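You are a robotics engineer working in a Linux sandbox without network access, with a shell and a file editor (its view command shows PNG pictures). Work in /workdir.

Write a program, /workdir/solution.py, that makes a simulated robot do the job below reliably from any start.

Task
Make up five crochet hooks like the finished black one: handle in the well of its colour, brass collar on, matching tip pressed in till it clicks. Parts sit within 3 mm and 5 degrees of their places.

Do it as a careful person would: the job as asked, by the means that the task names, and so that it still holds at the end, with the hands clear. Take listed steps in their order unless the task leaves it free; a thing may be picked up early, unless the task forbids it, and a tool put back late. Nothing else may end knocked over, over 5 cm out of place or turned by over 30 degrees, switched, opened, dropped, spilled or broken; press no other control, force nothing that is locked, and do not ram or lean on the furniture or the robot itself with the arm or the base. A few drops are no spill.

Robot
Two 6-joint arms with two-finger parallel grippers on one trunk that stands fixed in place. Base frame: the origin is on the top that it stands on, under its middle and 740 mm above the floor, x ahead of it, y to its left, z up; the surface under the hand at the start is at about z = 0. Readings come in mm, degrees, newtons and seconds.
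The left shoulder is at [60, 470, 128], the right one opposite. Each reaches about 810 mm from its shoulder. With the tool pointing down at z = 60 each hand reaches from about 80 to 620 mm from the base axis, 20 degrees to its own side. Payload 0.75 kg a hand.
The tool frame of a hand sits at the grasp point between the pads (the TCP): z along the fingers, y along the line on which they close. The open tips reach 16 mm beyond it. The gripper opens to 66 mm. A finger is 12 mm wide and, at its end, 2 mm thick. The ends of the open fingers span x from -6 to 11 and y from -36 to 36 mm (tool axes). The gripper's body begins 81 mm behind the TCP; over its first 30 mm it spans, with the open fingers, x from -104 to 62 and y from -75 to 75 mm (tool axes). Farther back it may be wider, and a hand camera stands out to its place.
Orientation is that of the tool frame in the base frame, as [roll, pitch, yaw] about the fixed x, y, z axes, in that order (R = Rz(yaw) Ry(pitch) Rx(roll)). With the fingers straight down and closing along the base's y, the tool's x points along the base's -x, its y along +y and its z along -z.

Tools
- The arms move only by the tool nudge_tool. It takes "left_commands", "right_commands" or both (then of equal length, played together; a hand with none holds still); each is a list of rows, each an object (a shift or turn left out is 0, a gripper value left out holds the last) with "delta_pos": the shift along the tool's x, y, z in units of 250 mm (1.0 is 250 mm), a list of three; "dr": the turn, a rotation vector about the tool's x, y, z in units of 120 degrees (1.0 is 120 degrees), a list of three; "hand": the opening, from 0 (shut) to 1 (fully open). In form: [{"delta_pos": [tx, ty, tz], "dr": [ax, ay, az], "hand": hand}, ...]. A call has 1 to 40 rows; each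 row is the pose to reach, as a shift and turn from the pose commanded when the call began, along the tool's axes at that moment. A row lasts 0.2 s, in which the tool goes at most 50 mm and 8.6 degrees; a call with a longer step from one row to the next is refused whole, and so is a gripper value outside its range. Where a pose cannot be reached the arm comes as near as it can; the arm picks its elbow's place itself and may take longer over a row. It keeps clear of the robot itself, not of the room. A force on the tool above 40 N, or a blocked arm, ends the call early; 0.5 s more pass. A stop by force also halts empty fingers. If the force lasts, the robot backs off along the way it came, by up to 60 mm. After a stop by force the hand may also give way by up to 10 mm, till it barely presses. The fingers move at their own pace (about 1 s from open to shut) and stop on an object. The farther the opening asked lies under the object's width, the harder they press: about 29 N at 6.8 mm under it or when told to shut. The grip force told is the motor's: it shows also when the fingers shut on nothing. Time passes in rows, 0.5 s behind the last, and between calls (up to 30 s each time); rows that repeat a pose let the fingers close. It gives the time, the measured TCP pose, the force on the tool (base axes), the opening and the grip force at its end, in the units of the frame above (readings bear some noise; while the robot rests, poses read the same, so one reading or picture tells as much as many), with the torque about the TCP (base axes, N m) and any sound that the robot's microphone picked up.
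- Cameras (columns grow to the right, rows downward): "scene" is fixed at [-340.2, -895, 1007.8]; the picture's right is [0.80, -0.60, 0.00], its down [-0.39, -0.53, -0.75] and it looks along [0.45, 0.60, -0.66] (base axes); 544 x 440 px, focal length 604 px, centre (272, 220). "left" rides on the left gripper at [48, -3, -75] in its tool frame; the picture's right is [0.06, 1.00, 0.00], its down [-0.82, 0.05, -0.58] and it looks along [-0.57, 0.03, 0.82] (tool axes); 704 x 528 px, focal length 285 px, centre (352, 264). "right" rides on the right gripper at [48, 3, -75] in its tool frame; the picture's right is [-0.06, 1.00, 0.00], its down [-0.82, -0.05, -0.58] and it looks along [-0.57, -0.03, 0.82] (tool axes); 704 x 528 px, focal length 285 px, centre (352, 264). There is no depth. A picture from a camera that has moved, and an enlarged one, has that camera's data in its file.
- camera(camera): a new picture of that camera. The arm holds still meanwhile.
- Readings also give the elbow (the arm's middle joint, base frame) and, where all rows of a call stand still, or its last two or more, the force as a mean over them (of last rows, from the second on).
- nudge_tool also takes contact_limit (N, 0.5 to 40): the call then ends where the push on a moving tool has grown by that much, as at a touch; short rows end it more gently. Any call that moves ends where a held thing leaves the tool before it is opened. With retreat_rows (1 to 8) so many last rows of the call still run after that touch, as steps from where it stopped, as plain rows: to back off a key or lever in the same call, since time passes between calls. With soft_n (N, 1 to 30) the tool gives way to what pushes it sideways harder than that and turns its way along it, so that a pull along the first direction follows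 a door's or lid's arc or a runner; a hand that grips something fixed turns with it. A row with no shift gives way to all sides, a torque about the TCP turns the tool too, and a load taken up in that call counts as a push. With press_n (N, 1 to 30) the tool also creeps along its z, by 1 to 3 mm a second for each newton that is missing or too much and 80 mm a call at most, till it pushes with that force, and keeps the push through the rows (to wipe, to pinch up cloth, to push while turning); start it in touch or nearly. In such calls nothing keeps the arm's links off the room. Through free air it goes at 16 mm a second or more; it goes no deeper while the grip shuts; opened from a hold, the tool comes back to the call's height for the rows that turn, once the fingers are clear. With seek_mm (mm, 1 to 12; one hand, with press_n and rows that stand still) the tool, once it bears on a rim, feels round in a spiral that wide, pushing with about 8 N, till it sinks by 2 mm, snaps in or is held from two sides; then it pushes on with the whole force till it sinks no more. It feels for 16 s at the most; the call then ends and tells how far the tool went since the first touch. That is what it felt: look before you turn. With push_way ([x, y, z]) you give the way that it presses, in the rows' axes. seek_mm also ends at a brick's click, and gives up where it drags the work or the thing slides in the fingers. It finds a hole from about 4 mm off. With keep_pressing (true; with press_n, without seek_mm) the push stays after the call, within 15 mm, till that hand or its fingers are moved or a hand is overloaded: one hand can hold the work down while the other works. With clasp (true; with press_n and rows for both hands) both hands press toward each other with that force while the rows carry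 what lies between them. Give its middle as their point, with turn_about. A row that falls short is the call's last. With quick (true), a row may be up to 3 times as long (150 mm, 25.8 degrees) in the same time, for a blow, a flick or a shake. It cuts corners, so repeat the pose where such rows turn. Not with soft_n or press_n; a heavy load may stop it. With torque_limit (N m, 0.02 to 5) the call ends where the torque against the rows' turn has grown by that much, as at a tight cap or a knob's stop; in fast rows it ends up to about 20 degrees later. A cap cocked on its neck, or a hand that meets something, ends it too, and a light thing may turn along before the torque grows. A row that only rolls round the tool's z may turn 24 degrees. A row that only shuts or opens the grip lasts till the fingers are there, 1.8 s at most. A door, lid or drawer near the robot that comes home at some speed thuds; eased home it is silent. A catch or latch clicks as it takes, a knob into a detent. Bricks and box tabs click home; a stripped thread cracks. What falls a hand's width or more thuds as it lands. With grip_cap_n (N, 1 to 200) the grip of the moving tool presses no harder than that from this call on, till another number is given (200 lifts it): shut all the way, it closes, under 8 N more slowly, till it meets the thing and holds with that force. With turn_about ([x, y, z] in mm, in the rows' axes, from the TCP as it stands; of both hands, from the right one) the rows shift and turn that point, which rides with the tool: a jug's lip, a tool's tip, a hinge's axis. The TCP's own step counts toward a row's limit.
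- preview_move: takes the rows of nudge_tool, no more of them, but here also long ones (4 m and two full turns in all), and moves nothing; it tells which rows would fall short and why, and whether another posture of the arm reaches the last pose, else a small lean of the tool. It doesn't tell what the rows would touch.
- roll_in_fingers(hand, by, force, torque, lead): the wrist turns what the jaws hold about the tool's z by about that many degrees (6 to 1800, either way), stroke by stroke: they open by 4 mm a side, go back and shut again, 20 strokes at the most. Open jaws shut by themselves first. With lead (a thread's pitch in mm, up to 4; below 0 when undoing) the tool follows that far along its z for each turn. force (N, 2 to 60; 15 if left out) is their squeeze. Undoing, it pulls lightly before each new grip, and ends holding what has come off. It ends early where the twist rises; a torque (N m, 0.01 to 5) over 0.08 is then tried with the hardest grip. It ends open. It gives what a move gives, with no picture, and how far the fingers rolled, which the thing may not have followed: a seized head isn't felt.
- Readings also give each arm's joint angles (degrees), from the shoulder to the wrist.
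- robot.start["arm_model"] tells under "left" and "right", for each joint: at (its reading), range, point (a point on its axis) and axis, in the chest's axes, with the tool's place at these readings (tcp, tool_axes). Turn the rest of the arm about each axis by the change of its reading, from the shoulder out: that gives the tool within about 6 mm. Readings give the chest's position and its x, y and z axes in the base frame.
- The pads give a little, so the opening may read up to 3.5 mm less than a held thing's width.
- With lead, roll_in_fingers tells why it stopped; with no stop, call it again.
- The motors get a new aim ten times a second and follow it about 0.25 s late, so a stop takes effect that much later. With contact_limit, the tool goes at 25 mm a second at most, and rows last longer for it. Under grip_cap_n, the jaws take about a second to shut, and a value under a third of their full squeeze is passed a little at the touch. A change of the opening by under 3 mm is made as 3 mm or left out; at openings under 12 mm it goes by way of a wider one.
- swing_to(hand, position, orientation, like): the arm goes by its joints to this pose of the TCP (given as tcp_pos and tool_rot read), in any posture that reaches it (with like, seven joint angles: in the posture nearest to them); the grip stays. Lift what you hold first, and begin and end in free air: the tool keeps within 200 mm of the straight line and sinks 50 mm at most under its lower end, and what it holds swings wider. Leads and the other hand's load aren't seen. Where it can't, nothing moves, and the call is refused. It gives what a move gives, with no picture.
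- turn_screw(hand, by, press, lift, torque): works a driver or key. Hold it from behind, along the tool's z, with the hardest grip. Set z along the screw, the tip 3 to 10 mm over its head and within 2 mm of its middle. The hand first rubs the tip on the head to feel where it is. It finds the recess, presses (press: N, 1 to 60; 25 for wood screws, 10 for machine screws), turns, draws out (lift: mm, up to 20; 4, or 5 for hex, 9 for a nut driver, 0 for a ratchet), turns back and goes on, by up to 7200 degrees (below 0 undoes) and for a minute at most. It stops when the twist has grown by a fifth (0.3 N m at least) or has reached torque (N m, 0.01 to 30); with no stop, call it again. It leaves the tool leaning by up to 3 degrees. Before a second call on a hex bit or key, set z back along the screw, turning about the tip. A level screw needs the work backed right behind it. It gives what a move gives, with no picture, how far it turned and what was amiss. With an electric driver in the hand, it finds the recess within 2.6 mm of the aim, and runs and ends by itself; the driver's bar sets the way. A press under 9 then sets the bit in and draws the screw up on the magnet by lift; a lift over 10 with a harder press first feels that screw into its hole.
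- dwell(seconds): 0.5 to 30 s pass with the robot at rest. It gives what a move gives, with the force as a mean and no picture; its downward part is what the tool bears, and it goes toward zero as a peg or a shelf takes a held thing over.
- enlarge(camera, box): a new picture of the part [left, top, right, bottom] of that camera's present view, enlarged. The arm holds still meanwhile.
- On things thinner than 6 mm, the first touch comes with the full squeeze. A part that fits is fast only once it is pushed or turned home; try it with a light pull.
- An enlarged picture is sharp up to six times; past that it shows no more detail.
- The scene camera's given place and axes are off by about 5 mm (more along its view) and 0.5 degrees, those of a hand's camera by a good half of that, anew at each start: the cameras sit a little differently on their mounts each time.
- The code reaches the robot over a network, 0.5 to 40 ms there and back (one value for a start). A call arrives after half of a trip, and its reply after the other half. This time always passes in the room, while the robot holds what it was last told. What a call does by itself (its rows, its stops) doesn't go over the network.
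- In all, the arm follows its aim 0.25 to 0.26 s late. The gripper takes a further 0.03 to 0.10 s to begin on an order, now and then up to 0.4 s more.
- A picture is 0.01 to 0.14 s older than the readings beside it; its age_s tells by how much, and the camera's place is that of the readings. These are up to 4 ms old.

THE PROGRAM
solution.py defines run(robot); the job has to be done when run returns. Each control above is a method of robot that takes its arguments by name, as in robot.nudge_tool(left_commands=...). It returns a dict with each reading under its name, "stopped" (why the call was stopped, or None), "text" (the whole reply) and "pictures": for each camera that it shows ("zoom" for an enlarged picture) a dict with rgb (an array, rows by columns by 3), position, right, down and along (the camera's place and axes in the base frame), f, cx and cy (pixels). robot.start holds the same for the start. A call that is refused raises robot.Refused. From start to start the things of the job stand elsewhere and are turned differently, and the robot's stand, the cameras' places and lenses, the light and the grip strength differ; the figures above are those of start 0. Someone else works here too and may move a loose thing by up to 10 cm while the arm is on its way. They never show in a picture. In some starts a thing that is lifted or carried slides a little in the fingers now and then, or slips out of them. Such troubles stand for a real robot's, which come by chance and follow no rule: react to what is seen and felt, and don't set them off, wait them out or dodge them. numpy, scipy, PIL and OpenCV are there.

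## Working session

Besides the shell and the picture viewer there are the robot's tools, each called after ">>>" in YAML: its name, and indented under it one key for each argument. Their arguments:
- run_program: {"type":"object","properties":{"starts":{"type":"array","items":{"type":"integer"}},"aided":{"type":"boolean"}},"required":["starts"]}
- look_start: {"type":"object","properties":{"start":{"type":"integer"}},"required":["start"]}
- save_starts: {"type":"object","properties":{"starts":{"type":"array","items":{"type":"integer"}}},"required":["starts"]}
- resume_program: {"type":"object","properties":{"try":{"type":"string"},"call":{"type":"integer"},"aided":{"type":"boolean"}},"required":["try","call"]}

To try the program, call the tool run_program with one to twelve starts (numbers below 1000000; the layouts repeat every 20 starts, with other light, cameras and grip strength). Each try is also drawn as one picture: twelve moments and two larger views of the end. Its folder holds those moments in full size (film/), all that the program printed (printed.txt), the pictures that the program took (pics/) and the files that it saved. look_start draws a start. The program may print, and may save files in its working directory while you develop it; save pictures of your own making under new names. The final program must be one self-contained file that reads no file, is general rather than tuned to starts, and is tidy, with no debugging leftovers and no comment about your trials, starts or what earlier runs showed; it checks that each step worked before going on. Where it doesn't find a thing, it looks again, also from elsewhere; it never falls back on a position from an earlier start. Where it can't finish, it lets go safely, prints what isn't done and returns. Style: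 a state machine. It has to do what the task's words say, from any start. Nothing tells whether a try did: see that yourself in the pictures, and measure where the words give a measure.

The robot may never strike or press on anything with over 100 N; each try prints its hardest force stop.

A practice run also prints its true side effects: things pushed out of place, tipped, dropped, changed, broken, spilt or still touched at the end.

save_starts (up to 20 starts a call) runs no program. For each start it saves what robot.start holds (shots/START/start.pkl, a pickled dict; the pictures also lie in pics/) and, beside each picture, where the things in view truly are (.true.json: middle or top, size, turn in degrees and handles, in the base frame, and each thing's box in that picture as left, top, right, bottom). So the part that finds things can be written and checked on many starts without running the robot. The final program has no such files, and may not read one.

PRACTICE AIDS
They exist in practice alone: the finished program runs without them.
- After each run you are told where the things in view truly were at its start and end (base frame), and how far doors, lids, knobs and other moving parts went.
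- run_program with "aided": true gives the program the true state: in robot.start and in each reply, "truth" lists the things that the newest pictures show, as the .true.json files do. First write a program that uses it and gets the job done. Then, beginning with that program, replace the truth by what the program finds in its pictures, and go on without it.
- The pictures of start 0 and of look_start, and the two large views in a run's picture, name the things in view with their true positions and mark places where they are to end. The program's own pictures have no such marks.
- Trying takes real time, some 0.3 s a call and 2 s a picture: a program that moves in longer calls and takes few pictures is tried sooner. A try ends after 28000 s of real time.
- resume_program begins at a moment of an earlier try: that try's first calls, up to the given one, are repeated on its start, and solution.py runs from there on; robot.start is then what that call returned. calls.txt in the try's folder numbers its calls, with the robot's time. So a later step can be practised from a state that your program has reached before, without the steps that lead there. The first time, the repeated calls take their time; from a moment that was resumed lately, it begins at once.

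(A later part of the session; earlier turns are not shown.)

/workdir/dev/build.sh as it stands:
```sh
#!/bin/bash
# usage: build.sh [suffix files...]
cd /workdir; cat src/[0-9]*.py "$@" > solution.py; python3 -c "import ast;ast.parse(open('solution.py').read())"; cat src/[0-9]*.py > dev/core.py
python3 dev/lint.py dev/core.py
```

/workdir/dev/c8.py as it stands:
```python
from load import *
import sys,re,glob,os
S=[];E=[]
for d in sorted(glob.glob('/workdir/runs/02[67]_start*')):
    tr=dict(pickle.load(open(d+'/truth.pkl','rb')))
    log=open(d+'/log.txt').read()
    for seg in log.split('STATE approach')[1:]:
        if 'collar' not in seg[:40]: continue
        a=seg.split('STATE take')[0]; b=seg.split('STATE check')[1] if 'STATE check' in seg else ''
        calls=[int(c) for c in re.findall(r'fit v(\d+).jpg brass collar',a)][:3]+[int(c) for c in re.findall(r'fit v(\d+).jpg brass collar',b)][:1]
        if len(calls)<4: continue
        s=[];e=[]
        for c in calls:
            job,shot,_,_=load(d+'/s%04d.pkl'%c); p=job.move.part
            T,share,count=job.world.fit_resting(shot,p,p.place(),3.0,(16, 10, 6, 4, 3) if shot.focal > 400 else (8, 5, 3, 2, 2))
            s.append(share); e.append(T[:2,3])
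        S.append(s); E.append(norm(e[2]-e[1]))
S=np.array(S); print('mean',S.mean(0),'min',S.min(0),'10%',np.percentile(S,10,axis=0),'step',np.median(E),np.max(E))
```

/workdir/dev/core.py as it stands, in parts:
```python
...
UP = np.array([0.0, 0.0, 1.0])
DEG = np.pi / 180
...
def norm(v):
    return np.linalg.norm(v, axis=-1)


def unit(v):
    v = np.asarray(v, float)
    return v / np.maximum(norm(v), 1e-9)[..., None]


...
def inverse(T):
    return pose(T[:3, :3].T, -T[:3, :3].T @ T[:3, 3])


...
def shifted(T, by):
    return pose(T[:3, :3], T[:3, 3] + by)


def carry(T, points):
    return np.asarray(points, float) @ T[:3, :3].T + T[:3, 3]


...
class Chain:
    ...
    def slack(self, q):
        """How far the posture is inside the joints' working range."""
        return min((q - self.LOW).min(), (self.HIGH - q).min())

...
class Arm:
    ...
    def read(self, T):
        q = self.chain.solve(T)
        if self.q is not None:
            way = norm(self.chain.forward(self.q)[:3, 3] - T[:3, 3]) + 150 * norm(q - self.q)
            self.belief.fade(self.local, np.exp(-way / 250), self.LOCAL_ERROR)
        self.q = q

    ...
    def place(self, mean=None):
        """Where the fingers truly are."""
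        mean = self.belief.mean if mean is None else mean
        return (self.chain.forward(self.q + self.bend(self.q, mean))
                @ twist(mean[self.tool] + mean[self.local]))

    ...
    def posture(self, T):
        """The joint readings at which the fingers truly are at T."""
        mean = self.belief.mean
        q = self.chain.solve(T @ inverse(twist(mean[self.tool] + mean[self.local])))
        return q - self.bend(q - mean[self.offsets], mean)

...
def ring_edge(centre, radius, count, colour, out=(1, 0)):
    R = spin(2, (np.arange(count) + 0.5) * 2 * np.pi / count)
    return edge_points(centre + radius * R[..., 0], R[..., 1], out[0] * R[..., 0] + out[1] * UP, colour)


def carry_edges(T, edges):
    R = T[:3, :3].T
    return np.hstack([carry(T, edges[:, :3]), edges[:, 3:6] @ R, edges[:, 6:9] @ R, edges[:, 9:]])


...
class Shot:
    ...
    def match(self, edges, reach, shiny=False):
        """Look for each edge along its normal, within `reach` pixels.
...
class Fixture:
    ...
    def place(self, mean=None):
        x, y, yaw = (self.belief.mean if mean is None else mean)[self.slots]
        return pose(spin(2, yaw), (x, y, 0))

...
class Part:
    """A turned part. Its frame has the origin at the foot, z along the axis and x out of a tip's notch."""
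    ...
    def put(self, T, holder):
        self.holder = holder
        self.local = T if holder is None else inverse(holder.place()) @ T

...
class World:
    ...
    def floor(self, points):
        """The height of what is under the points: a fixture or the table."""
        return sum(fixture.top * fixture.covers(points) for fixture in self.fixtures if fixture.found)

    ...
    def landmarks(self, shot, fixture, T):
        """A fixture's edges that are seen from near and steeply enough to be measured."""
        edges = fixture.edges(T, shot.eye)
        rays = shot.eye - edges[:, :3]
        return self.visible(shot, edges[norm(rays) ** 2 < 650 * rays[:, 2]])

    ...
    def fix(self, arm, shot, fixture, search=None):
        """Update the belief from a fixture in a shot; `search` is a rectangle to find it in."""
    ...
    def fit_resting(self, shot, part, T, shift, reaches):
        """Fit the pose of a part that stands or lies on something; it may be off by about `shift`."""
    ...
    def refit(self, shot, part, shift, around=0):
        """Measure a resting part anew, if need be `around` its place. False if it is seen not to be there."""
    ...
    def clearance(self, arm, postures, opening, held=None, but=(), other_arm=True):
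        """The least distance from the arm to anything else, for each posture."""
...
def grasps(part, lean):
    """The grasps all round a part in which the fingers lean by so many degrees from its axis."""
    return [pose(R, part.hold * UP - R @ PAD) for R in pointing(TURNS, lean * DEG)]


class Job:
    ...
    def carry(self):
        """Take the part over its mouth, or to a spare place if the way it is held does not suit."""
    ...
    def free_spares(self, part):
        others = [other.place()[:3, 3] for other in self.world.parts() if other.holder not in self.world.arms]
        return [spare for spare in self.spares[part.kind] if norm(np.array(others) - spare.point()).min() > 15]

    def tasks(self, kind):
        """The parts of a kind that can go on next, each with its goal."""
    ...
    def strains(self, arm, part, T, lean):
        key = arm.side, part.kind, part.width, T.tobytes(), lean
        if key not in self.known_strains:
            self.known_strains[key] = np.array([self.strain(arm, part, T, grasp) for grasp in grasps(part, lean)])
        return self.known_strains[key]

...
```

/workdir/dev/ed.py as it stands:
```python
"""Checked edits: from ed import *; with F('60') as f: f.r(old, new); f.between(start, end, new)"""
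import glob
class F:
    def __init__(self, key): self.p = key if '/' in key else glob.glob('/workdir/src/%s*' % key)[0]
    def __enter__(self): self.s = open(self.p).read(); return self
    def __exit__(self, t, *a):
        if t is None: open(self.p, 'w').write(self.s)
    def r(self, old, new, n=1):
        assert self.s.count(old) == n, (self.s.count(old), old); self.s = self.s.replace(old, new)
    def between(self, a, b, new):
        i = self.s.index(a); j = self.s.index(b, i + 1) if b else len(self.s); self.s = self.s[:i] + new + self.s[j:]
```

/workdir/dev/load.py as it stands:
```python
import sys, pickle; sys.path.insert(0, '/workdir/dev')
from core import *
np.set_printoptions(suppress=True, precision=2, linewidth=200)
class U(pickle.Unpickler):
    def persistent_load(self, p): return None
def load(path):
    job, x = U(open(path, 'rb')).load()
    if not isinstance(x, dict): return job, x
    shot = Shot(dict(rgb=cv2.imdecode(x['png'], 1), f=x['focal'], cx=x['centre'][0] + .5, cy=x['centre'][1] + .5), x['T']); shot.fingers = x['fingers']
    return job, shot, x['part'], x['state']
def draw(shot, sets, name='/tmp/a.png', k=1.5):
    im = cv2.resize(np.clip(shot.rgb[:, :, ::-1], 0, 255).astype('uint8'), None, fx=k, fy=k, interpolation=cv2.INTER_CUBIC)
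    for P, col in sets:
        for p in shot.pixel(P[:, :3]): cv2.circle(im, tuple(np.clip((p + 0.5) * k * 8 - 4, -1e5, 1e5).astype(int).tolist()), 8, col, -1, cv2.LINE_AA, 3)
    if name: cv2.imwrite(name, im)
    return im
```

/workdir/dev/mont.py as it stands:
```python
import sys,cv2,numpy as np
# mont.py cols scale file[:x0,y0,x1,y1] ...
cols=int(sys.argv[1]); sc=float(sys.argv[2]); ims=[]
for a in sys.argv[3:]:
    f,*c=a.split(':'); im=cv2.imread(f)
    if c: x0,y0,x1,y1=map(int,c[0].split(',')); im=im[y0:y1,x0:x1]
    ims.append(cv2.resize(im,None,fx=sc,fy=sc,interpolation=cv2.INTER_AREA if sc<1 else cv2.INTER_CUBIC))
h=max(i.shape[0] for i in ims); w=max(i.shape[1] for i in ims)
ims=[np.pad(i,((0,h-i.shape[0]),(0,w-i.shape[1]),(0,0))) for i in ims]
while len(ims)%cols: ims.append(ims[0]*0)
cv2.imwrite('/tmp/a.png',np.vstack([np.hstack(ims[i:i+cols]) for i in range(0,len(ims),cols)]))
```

```bash
cd /workdir/dev; python3 sum.py 028; for s in 2001 2002; do echo == $s; grep -n "DROPPED\|found\|TROUBLE\|plan \|STATE check" ../runs/028_start$s/log.txt | cut -c1-170 | head -48; done
```

```text
start2000 ? l:yH l:rH l:gHx0 <could not lift the green handle> ? l:bH l:pH l:gH r:bCx0 <the arm was stopped on its way> ? r:bC r:bCx5 r:bCx2 r:bC r:bCx3 r:pT~{15,36}~~s <could not lift the purple tip> r:bTs r:gTx2s r:yTs r:rTs
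start2001 ? r:gHx0 <the arm was stopped on its way> ? l:bH l:yHx2 l:rHx2 l:pH r:bC r:bCx0 <could not lift the brass collar> ? r:bC r:bC <the brass collar is not in its place> ? ? ? ? ? ? ? ? ? ? ? ? ? ? ? ? ? ? ? ? ? ? ? r:bCx8 <the brass collar does not go in> r:bCx8 <the brass collar does not go in> r:bCx8 <the brass collar does not go in> r:bCx8 <the brass collar does not go in> r:bCx8 <the brass collar does not go in> r:bCx8 <the brass collar does not go in> r:bCx8 <the brass collar does not go in> r:bCx8 <the brass collar does not go in> r:bCx8 <the brass collar does not go in> r:bCx8 <the brass collar does not go in> r:pTs r:bTx3~{-1,36}{1,41}s <could not lift the blue tip> <the blue tip has moved in the fingers>
start2002 ? r:gH l:bH l:pHx0 <the arm was stopped on its way> ? ? ? ? l:rH r:rH l:yH r:yH r:bC r:bCx0 <could not lift the brass collar> ? r:bCx2 r:bCx2 <the brass collar is not in its place> ? ? r:bCx0 <the brass collar is not where it was> ? ? ? ? ? ? ? ? ? ? ? ? ? ? ? ? ? ? ? ? ? ? ? r:bCx8 <the brass collar does not go in> r:bCx8 <the brass collar does not go in> r:bCx8 <the brass collar does not go in> r:bCx8 <the brass collar has moved in the fingers> <the brass collar does not go in> r:bCx6 <the brass collar has moved in the fingers> <had to lay the brass collar down> r:bCx8 <the brass collar does not go in> r:bCx8 <the brass collar does not go in> r:bCx8 <the brass collar does not go in> r:bCx8 <the brass collar does not go in> r:bCx8 <the brass collar does not go in> r:bTx0 <the arm was stopped on its way> ? r:gTs
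== 2001
19:   found red handle [328.23 193.19  57.  ] [ 0.01 -0.    1.  ] [1.55, 1.12, 1.46, 0.98]
22:   found green handle [223.97 120.67  57.  ] [-0. -0.  1.] [1.47, 0.84]
25:   found blue handle [317.9  134.11  57.  ] [ 0. -0.  1.] [1.49, 1.06]
28:   found purple handle [234.68 179.7   57.  ] [ 0. -0.  1.] [1.42, 1.07]
39:   found red tip [ 290.94 -414.73   46.  ] [-0.   -0.01  1.  ] [1.55]
43:   found yellow tip [ 347.34 -448.01   46.  ] [-0.01 -0.    1.  ] [1.55, 1.38]
46:   found green tip [ 293.21 -484.83   46.  ] [-0.  0.  1.] [1.51, 1.4]
49:   found blue tip [ 288.7  -344.61   46.  ] [ 0.   -0.01  1.  ] [1.55, 1.51]
52:   found purple tip [ 344.83 -377.96   46.  ] [-0.01 -0.01  1.  ] [1.55]
58:   found brass collar [ 227.29 -464.92   25.  ] [ 0.   -0.01  1.  ] [1.23, 1.3, 1.17, 1.02, 1.03]
63:   found brass collar [ 228.92 -512.92   25.  ] [ 0. -0.  1.] [1.23, 1.17, 1.02, 1.03]
67:   found brass collar [ 222.59 -320.58   25.  ] [ 0.   -0.01  1.  ] [1.17, 1.02, 1.03]
70:   found brass collar [ 225.55 -417.23   25.  ] [ 0.01 -0.02  1.  ] [1.02, 1.03]
72:   found brass collar [ 224.41 -368.87   25.  ] [ 0.01 -0.02  1.  ] [1.02]
96:   found yellow handle [245.44 238.54  57.  ] [-0.  0.  1.] [1.13, 1.4, 1.02, 0.82, 0.75, 1.33, 0.74]
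98:   plan right green handle green 5.02 [ 0.13  0.48 -0.87]
127:   DROPPED green handle carry [290.1  -55.62 123.24] 0.0
128:   TROUBLE the arm was stopped on its way
150:   found green handle [378.79  41.26   9.  ] [ 0.91 -0.42 -0.  ] [1.2, 0.89, 1.2, 0.89, 0.74]
152:   plan left blue handle blue 7.49 [ 0.43 -0.25 -0.87]
204:   STATE check ('left', 'blue handle') call 77
208:   plan left yellow handle yellow 7.71 [ 0.13 -0.48 -0.87]
285:   STATE check ('left', 'yellow handle') call 128
289:   plan left red handle red 9.12 [ 0.57 -0.15 -0.81]
351:   STATE check ('left', 'red handle') call 171
356:   plan left purple handle purple 10.31 [-0.   -0.5  -0.87]
413:   STATE check ('left', 'purple handle') call 208
417:   plan right brass collar purple 1.43 [ 0.21  0.   -0.98]
473:   STATE check ('right', 'brass collar') call 246
477:   plan right brass collar blue 0.16 [ 0. -0. -1.]
496:   DROPPED brass collar take [ 236.32 -504.49   54.04] 0.0
497:   TROUBLE could not lift the brass collar
518:   found brass collar [ 235.28 -504.31   25.  ] [-0. -0.  1.] [1.28, 0.89]
520:   plan right brass collar blue 0.16 [ 0. -0. -1.]
568:   STATE check ('right', 'brass collar') call 294
572:   plan right brass collar yellow 0.11 [ 0.  0. -1.]
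629:   STATE check ('right', 'brass collar') call 333
632:   TROUBLE the brass collar is not in its place
1035:   plan right brass collar yellow 0.11 [ 0.  0. -1.]
1182:   TROUBLE the brass collar does not go in
1212:   STATE check ('right', 'brass collar') call 534
1216:   plan right brass collar yellow 0.11 [ 0.  0. -1.]
1370:   TROUBLE the brass collar does not go in
1399:   STATE check ('right', 'brass collar') call 653
1403:   plan right brass collar yellow 0.11 [ 0.  0. -1.]
1559:   TROUBLE the brass collar does not go in
1588:   STATE check ('right', 'brass collar') call 774
1592:   plan right brass collar yellow 0.11 [ 0.  0. -1.]
== 2002
19:   found red handle [386.38 228.6   57.  ] [0.01 0.   1.  ] [1.55, 1.06]
24:   found green handle [307.22 128.43  57.  ] [0.01 0.   1.  ] [1.49, 0.94]
29:   found blue handle [393.47 168.8   57.  ] [0.01 0.   1.  ] [1.53, 1.53, 1.07, 1.07]
32:   found purple handle [300.04 188.44  56.99] [0.02 0.   1.  ] [1.49, 1.08]
43:   found red tip [ 320.37 -428.74   46.  ] [-0.01  0.    1.  ] [1.55]
45:   found yellow tip [ 368.04 -473.79   45.99] [-0.02  0.01  1.  ] [1.51]
48:   found green tip [ 307.05 -497.82   46.  ] [-0.01  0.01  1.  ] [1.54, 1.5]
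52:   found blue tip [ 333.38 -359.92   46.  ] [-0.01 -0.    1.  ] [1.55, 1.55]
57:   found purple tip [ 381.22 -404.62   46.  ] [-0.02 -0.    1.  ] [1.55, 1.55, 1.47, 1.47]
64:   found brass collar [ 246.96 -463.94   25.  ] [ 0.01 -0.01  1.  ] [1.19, 1.19, 1.3, 1.3, 1.28, 1.28]
70:   found brass collar [ 256.07 -416.48   25.  ] [-0.   -0.01  1.  ] [1.19, 1.19, 1.3, 1.28, 1.28]
75:   found brass collar [ 265.19 -369.35   25.  ] [-0.  0.  1.] [1.19, 1.19, 1.28, 1.28]
79:   found brass collar [ 274.33 -322.13   25.  ] [-0. -0.  1.] [1.19, 1.19, 1.28]
82:   found brass collar [ 237.93 -511.33   25.  ] [0.   0.01 1.  ] [1.19, 1.19]
108:   found yellow handle [293.62 245.1   57.  ] [-0.  0.  1.] [1.2, 1.51, 0.75]
110:   plan right green handle green 8.09 [ 0.15  0.57 -0.81]
167:   STATE check ('right', 'green handle') call 51
171:   plan left blue handle blue 8.91 [ 0.43 -0.25 -0.87]
223:   STATE check ('left', 'blue handle') call 88
227:   plan left purple handle purple 13.72 [ 0.51 -0.29 -0.81]
252:   DROPPED purple handle carry [ 203.69 -105.68  131.2 ] 0.0
253:   TROUBLE the arm was stopped on its way
317:   found purple handle [ 221.52 -144.57   48.  ] [ 0.4  -0.92 -0.  ] [0.74, 0.77, 0.73, 1.1, 1.04]
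319:   plan left red handle None 13.89 [ 0. -0. -1.]
370:   STATE check ('left', 'red handle') call 156
374:   plan right red handle red 7.9 [ 0.    0.59 -0.81]
428:   STATE check ('right', 'red handle') call 191
432:   plan left yellow handle None 15.18 [ 0. -0. -1.]
482:   STATE check ('left', 'yellow handle') call 224
486:   plan right yellow handle yellow 8.88 [ 0.13  0.48 -0.87]
544:   STATE check ('right', 'yellow handle') call 262
548:   plan right brass collar blue 0.01 [ 0.  0. -1.]
594:   STATE check ('right', 'brass collar') call 290
598:   plan right brass collar green 0.01 [ 0.  0. -1.]
617:   DROPPED brass collar take [ 254.08 -416.9    56.08] 0.0
618:   TROUBLE could not lift the brass collar
640:   found brass collar [ 254.43 -417.82   25.  ] [-0. -0.  1.] [1.3]
642:   plan right brass collar green 0.0 [ 0.  0. -1.]
706:   STATE check ('right', 'brass collar') call 348
710:   plan right brass collar yellow 0.01 [ 0.  0. -1.]
763:   STATE check ('right', 'brass collar') call 382
771:   TROUBLE the brass collar is not in its place
807:   found brass collar [203.38 -74.94  47.93] [ 0.85  0.53 -0.  ] [0.81, 0.81]
809:   plan right brass collar None 25.24 [ 0.82  0.   -0.57]
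827:   TROUBLE the brass collar is not where it was
1217:   plan right brass collar yellow 0.01 [ 0.  0. -1.]
1356:   TROUBLE the brass collar does not go in
1385:   STATE check ('right', 'brass collar') call 577
```

```bash
cd /workdir/dev; sed -n '629,632p' ../runs/028_start2001/log.txt | cut -c1-200; sed -n '763,771p' ../runs/028_start2002/log.txt | cut -c1-200; python3 mont.py 2 0.8 ../runs/028_start2001/v0335.jpg ../runs/028_start2002/v0384.jpg ../runs/028_start2001/film.png ../runs/028_start2002/film.png >/dev/null; python3 mont.py 2 0.8 ../runs/028_start2001/v0335.jpg ../runs/028_start2002/v0384.jpg
```

```text
   STATE check ('right', 'brass collar') call 333
   fix right stand False 0.97 0.53 [ 311.78 -127.39    0.42]
   fit v0335.jpg brass collar share 0.48 44 bias 0.58 [-0.05 -1.26  0.24] [ 0.08  0.73 -0.  ]
   TROUBLE the brass collar is not in its place
   STATE check ('right', 'brass collar') call 382
   fix right stand False 0.37 3.72 [ 261.46 -145.18    2.59]
   fix right stand True 0.45 0.33 [ 261.46 -145.18    2.59]
   fix right stand False 0.32 3.91 [ 242.46 -174.18    2.57]
   fix right stand True 0.0 0.14 [ 242.46 -174.18    2.57]
   fix right stand False 0.29 3.49 [ 242.96 -172.18    2.58]
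   fix right stand True 0.0 0.2 [ 242.96 -172.18    2.58]
   fit v0384.jpg brass collar share 0.47 45 bias -0.16 [0.19 1.28 0.04] [ 0.19 -0.43 -0.  ]
   TROUBLE the brass collar is not in its place
```

View /tmp/a.png

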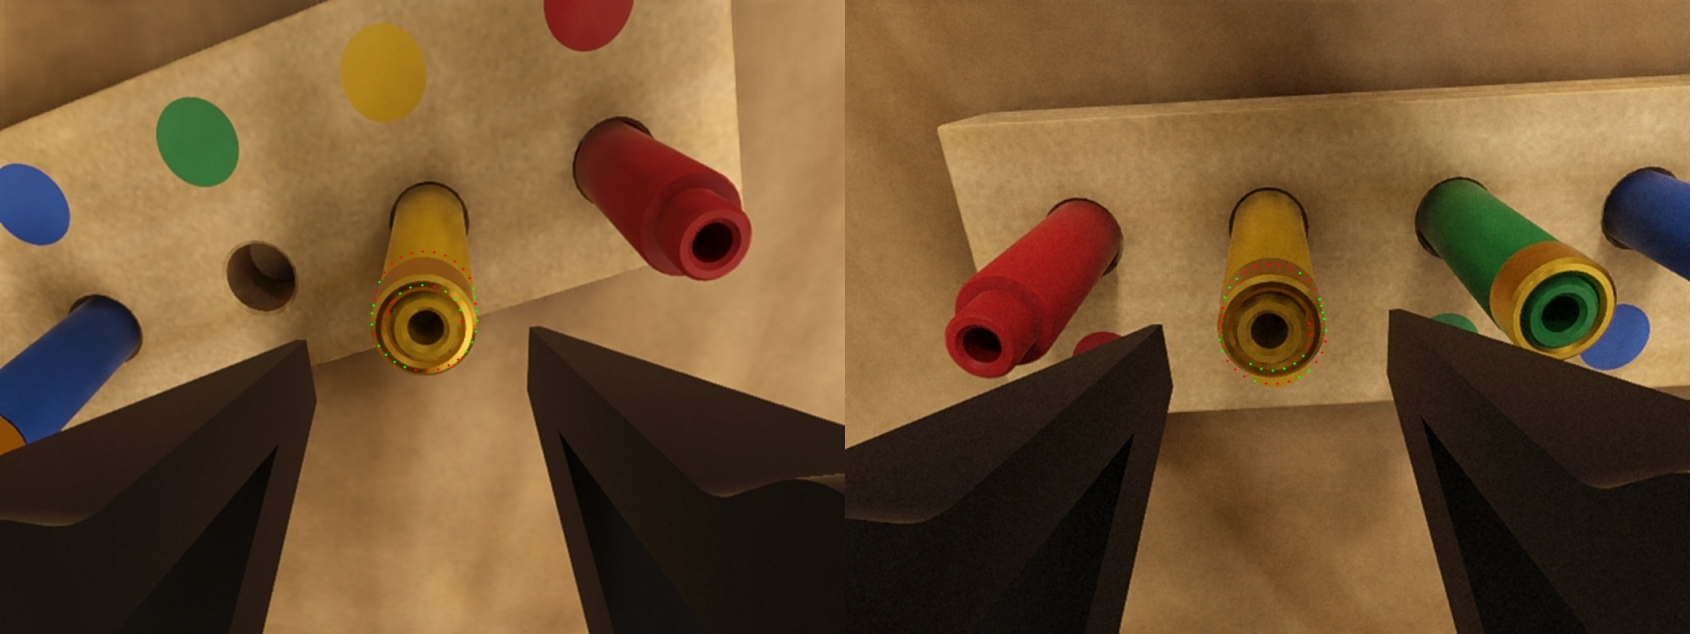

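```bash
cd /workdir/dev; cat > c9.py <<'E'
# collar check: positives (collar just put on) against negatives (bare handle just set in)
from load import *
import sys,re,glob,os
pos=[];neg=[]
for d in sorted(glob.glob('/workdir/runs/02[678]_start*')):
    log=open(d+'/log.txt').read()
    for m in re.finditer(r"STATE check \('\w+', '(\w+) (handle|collar)'\)[^\n]*\n(?:\s+fix[^\n]*\n)*\s+fit v(\d+)",log):
        job,shot,_,_=load(d+'/s%04d.pkl'%int(m[3])); w=job.world; g=job.move.goal
        if not g.colour: continue
        p=job.move.part
        if m[2]=='handle':
            w.refit(shot,p,1.0)
            p=Part('collar','brass'); p.put(shifted(g.place(),90*UP),w.stand)
        (pos if m[2]=='collar' else neg).append((d[-4:],g.colour,shot,w,p))
pickle.dump((pos,neg),open('/tmp/chk.pkl','wb')); print(len(pos),len(neg))
E
python3 c9.py; cat > c10.py <<'E'
from load import *
pos,neg=pickle.load(open('/tmp/chk.pkl','rb'))
def score(shot,w,p,mode):
    orig=Part.edges
    def edges(self,T,eye):
        e=orig(self,T,eye)
        if mode>=1: e[:,9:]=0
        if mode>=2:
            view=carry(inverse(T),eye); l=carry(inverse(T),e[:,:3])
            e=e[(norm(l[:,:2])>7)&(l[:,2]>2)]
            r=ring_edge(11.2*UP,8.93,24,'any'); r=r[r[:,:2]@unit(view[:2])>-2]
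            if mode>=3: e=np.vstack([e,carry_edges(T,ring_edge(12*UP,8.15,20,'any'))])
        return e
    Part.edges=edges
    T,share,count=w.fit_resting(shot,p,p.place(),1.0,(8,6,4,3,3) if mode else (16,10,6,4,3)); Part.edges=orig
    return share
for mode in range(4):
    P=np.array([score(*x[2:],mode) for x in pos]); N=np.array([score(*x[2:],mode) for x in neg])
    print(mode,'pos',np.sort(P)[:8],P.mean().round(2),'neg',np.sort(N)[-8:],N.mean().round(2))
E
python3 c10.py
```

```text
71 73
0 pos [0.47 0.48 0.58 0.61 0.63 0.63 0.64 0.65] 0.82 neg [0.34 0.35 0.36 0.36 0.36 0.36 0.38 0.4 ] 0.18
1 pos [0.69 0.71 0.73 0.74 0.74 0.75 0.76 0.76] 0.85 neg [0.47 0.49 0.49 0.5  0.5  0.54 0.56 0.57] 0.37
2 pos [0.45 0.59 0.61 0.64 0.64 0.68 0.68 0.7 ] 0.85 neg [0.36 0.38 0.38 0.38 0.39 0.39 0.43 0.47] 0.22
3 pos [0.6  0.62 0.64 0.67 0.67 0.67 0.69 0.69] 0.81 neg [0.35 0.36 0.39 0.41 0.42 0.42 0.44 0.49] 0.22
```

```bash
cd /workdir/dev; ls ../runs/028_start2001/j*.pkl | head -8; ls ../runs/028_start2002/j*.pkl | tail -4; cat > p1.py <<'E'
from load import *
import sys
job,_=load(sys.argv[1]); w=job.world; kind,col=sys.argv[2:4]
p={'handle':w.handles,'tip':w.tips}[kind][col]; print(p.place())
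job.known_strains={}
goal=[g for q,g in job.tasks(kind) if q is p][0]
for arm in w.arms:
    for lean in (-90,-70,-55,-45,45,55,70,90):
        t=job.strains(arm,p,p.place(),lean); s=job.strains(arm,p,goal.place(),lean)
        sp=[job.strains(arm,p,x.place(),lean).min() for x in job.free_spares(p)]
        print(arm.side,lean,'take',t.min().round(1),'set',s.min().round(1),'spares',np.array(sp))
E
python3 p1.py ../runs/028_start2001/j0210.pkl handle green
```

```text
../runs/028_start2001/j0000.pkl
../runs/028_start2001/j0006.pkl
../runs/028_start2001/j0010.pkl
../runs/028_start2001/j0012.pkl
../runs/028_start2001/j0017.pkl
../runs/028_start2001/j0034.pkl
../runs/028_start2001/j0037.pkl
../runs/028_start2001/j0039.pkl
../runs/028_start2002/j1560.pkl
../runs/028_start2002/j1576.pkl
../runs/028_start2002/j1589.pkl
../runs/028_start2002/j1598.pkl
[[ -0.     0.42   0.91 332.52]
 [  0.     0.91  -0.42  62.7 ]
 [ -1.    -0.    -0.     9.04]
 [  0.     0.     0.     1.  ]]
left -90 take 22.6 set inf spares [inf inf inf inf inf]
left -70 take inf set inf spares [inf inf inf inf inf]
left -55 take inf set 14.7 spares [6.87 7.25 6.53 6.79 6.69]
left -45 take inf set 10.3 spares [4.57 4.95 4.19 4.53 4.24]
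left 45 take inf set 5.8 spares [6.25 6.23 6.35 6.26 6.31]
left 55 take inf set 14.0 spares [8.48 8.58 8.53 8.56 8.51]
left 70 take inf set inf spares [inf inf inf inf inf]
left 90 take 20.8 set inf spares [inf inf inf inf inf]
right -90 take inf set inf spares [inf inf inf inf inf]
right -70 take inf set inf spares [inf inf inf inf inf]
right -55 take inf set 9.3 spares [ 9.08  8.97 13.16 11.77  9.45]
right -45 take inf set 4.9 spares [6.32 6.89  inf  inf 7.56]
right 45 take inf set 6.6 spares [5.29 5.35  inf  inf 5.62]
right 55 take inf set 10.3 spares [ 9.03  8.69 11.88 10.1   8.83]
right 70 take inf set inf spares [inf inf inf inf inf]
right 90 take inf set inf spares [inf inf inf inf inf]
```

```bash
cd /workdir/dev; cat > p2.py <<'E'
from load import *
import sys
job,_=load(sys.argv[1]); w=job.world; kind,col=sys.argv[2:4]
p={'handle':w.handles,'tip':w.tips}[kind][col]; T=p.place()
print([ (f.name,w.belief.mean[f.slots]) for f in w.fixtures])
for arm in w.arms:
    for lean in (-55,-45,45,55):
        for g in grasps(p,lean):
            tool=T@g
            if tool[2,2]>-0.4 or abs(tool[2,1])>0.15: continue
            postures = np.array([arm.posture(shifted(tool, height * UP)) for height in (0, 14, 30, 48, 68)])
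            print(arm.side,lean,'z',tool[:3,2],'x',tool[:3,0],'q',postures[0]/DEG,'slack %.0f'%(min(arm.chain.slack(q) for q in postures)/DEG),'gap',w.clearance(arm,postures,p.width+17,but=[p],other_arm=False))
E
python3 p2.py ../runs/028_start2001/j0210.pkl handle green; python3 p2.py ../runs/028_start2002/j1598.pkl tip blue
```

```text
[('stand', array([ 311.64, -126.79,    0.41])), ('handle board', array([279.67, 177.46,   1.45])), ('tip board', array([ 281.4 , -409.19,   -1.48]))]
left -55 z [-0.52  0.24 -0.82] x [ 0.74 -0.34 -0.57] q [-48.32  86.12  -1.01 -14.34 127.15 153.73] slack -21 gap [-0.62  7.23 11.49 24.64 41.07]
left -45 z [-0.64  0.3  -0.71] x [ 0.64 -0.3  -0.71] q [-47.42  88.23  -1.01 -19.58 134.15 151.56] slack -21 gap [-7.88 -5.    7.56 23.02 40.04]
left 45 z [-0.64  0.3  -0.71] x [-0.64  0.3   0.71] q [-47.08  88.41  -1.   -19.34 133.   -27.99] slack -21 gap [-6.9  -5.    7.56 23.02 40.05]
left 55 z [-0.52  0.24 -0.82] x [-0.74  0.34  0.57] q [-47.95  86.26  -0.99 -14.23 126.   -25.87] slack -21 gap [-0.71  6.49 11.07 24.31 40.77]
right -55 z [-0.52  0.24 -0.82] x [ 0.74 -0.34 -0.57] q [  43.81   84.85    0.53   34.62  107.24 -101.65] slack -19 gap [-21.82 -17.55 -15.95 -13.5  -15.26]
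right -45 z [-0.64  0.3  -0.71] x [ 0.64 -0.3  -0.71] q [  41.45   86.98    0.53   43.95  109.49 -102.06] slack -19 gap [-21.44 -22.31 -21.66 -20.45 -23.91]
right 45 z [-0.64  0.3  -0.71] x [-0.64  0.3   0.71] q [ 41.09  87.33   0.53  43.89 109.32  77.45] slack -19 gap [-19.81 -21.01 -19.25 -20.73 -22.8 ]
right 55 z [-0.52  0.24 -0.82] x [-0.74  0.34  0.57] q [ 43.4   85.14   0.53  34.59 107.07  77.85] slack -19 gap [-22.08 -18.8  -17.48 -16.5  -18.92]
[('stand', array([ 260.87, -145.32,    2.59])), ('handle board', array([343.7 , 188.75,  -1.48])), ('tip board', array([ 309.83, -427.25,    1.4 ]))]
left -55 z [-0.63  0.01 -0.78] x [ 0.78 -0.02 -0.63] q [-59.99  86.81   0.04 -36.9  114.92 112.47] slack -20 gap [-11.52  -6.11  -5.68  -2.4    0.59]
left -45 z [-0.75  0.02 -0.66] x [ 0.66 -0.01 -0.76] q [-58.47  88.49   0.04 -46.08 118.33 111.06] slack -20 gap [-5.53 -4.41 -4.15 -1.73  4.68]
left 45 z [-0.75  0.02 -0.66] x [-0.66  0.01  0.76] q [-58.1   88.88   0.04 -46.39 118.09 -68.58] slack -20 gap [-12.82  -3.17  -2.89  -1.31   5.96]
left 55 z [-0.63  0.01 -0.78] x [-0.78  0.02  0.63] q [-59.55  87.14   0.04 -37.25 114.69 -67.14] slack -20 gap [-10.32  -4.61  -4.16  -1.84   0.76]
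right -55 z [-0.63  0.01 -0.78] x [ 0.78 -0.02 -0.63] q [  24.33   44.03   81.11   16.27   91.45 -158.3 ] slack 10 gap [-6.19 -5.82  6.58 18.18 22.18]
right -45 z [-0.75  0.02 -0.66] x [ 0.66 -0.01 -0.76] q [  22.98   50.61   74.31   18.8   101.34 -159.06] slack 9 gap [-7.7  -7.71  3.87 18.02 24.35]
right 45 z [-0.75  0.02 -0.66] x [-0.66  0.01  0.76] q [ 22.35  51.12  74.08  19.38 100.7   20.55] slack 11 gap [-7.12 -6.91  2.23 17.5  25.78]
right 55 z [-0.63  0.01 -0.78] x [-0.78  0.02  0.63] q [23.63 44.52 80.83 16.88 90.85 21.11] slack 20 gap [-6.72 -6.7   5.37 18.95 24.98]
```

```bash
cd /workdir/dev; cp -r ../src src_028; python3 - <<'E'
from ed import *
with F('40') as f:
    f.r('''            edges = np.vstack([edges, mouth, floor[norm(through) < 5.8]])
''','''            edges = np.vstack([edges, mouth, floor[norm(through) < 5.8], ring_edge(12 * UP, 8.15, 16, "any")])
            edges[:, 9:] = 0
''')
E
./build.sh dev/dbg.py dev/drop.py; python3 c7.py | tail -1; python3 c8.py; sed -i 's/for mode in range(4)/for mode in range(1)/' c10.py; python3 c10.py
python3 - <<'E'
from ed import *
with F('40') as f:
    f.r('''            edges[:, 9:] = 0
''','')
E
./build.sh dev/dbg.py dev/drop.py; python3 c7.py | tail -1; python3 c8.py; python3 c10.py
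```

```text
stall 11.821548720206595 0.3560926609417487 20 change median [0.09 0.02 0.13 0.12] 90% [0.15 0.03 0.3  0.3 ] max [0.73 0.06 2.25 6.88] weak 2
mean [0.92 0.85 0.83 0.81] min [0.74 0.74 0.73 0.63] 10% [0.84 0.79 0.76 0.73] step 0.1864975734040715 0.3851800802479424
0 pos [0.63 0.67 0.68 0.7  0.7  0.71 0.71 0.71] 0.81 neg [0.4  0.4  0.41 0.42 0.43 0.44 0.46 0.47] 0.28
stall 11.801833580476998 0.361010374838807 20 change median [0.08 0.02 0.13 0.12] 90% [0.15 0.03 0.27 0.3 ] max [0.27 0.07 2.34 0.97] weak 1
mean [0.92 0.85 0.84 0.81] min [0.74 0.75 0.73 0.55] 10% [0.84 0.8  0.76 0.68] step 0.1791759064964486 0.4123933376571329
0 pos [0.53 0.62 0.62 0.64 0.64 0.66 0.68 0.68] 0.8 neg [0.31 0.31 0.33 0.33 0.33 0.35 0.4  0.4 ] 0.17
```

```bash
cd /workdir/dev; cat > v1.py <<'E'
from load import *
import sys
ims=[]
for spec in sys.argv[1:]:
    run,n=spec.split(':')
    job, shot, part, st = load('/workdir/runs/%s/s%04d.pkl' % (run,int(n))); w=job.world
    sets=[]
    for f in w.fixtures:
        e=w.landmarks(shot,f,f.place())
        if len(e):
            o,s,g=shot.match(e,3); good=s&(abs(o)<1.2); sets+=[(e[good],(0,255,0)),(e[~good],(0,0,255))]
    ims.append(draw(shot,sets,None,k=1.25))
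cv2.imwrite('/tmp/a.png',np.hstack(ims))
E
python3 v1.py 028_start2002:383 028_start2002:349; grep -c "fix.*stand True" ../runs/02[678]*/log.txt
```

```text
../runs/026_start1001/log.txt:5
../runs/026_start1002/log.txt:5
../runs/026_start1003/log.txt:5
../runs/026_start1004/log.txt:5
../runs/026_start1006/log.txt:7
../runs/026_start1007/log.txt:5
../runs/026_start1017/log.txt:5
../runs/027_start1009/log.txt:5
../runs/027_start1010/log.txt:5
../runs/027_start1012/log.txt:5
../runs/027_start1014/log.txt:5
../runs/027_start1015/log.txt:5
../runs/028_start2000/log.txt:1
../runs/028_start2001/log.txt:5
../runs/028_start2002/log.txt:14
```

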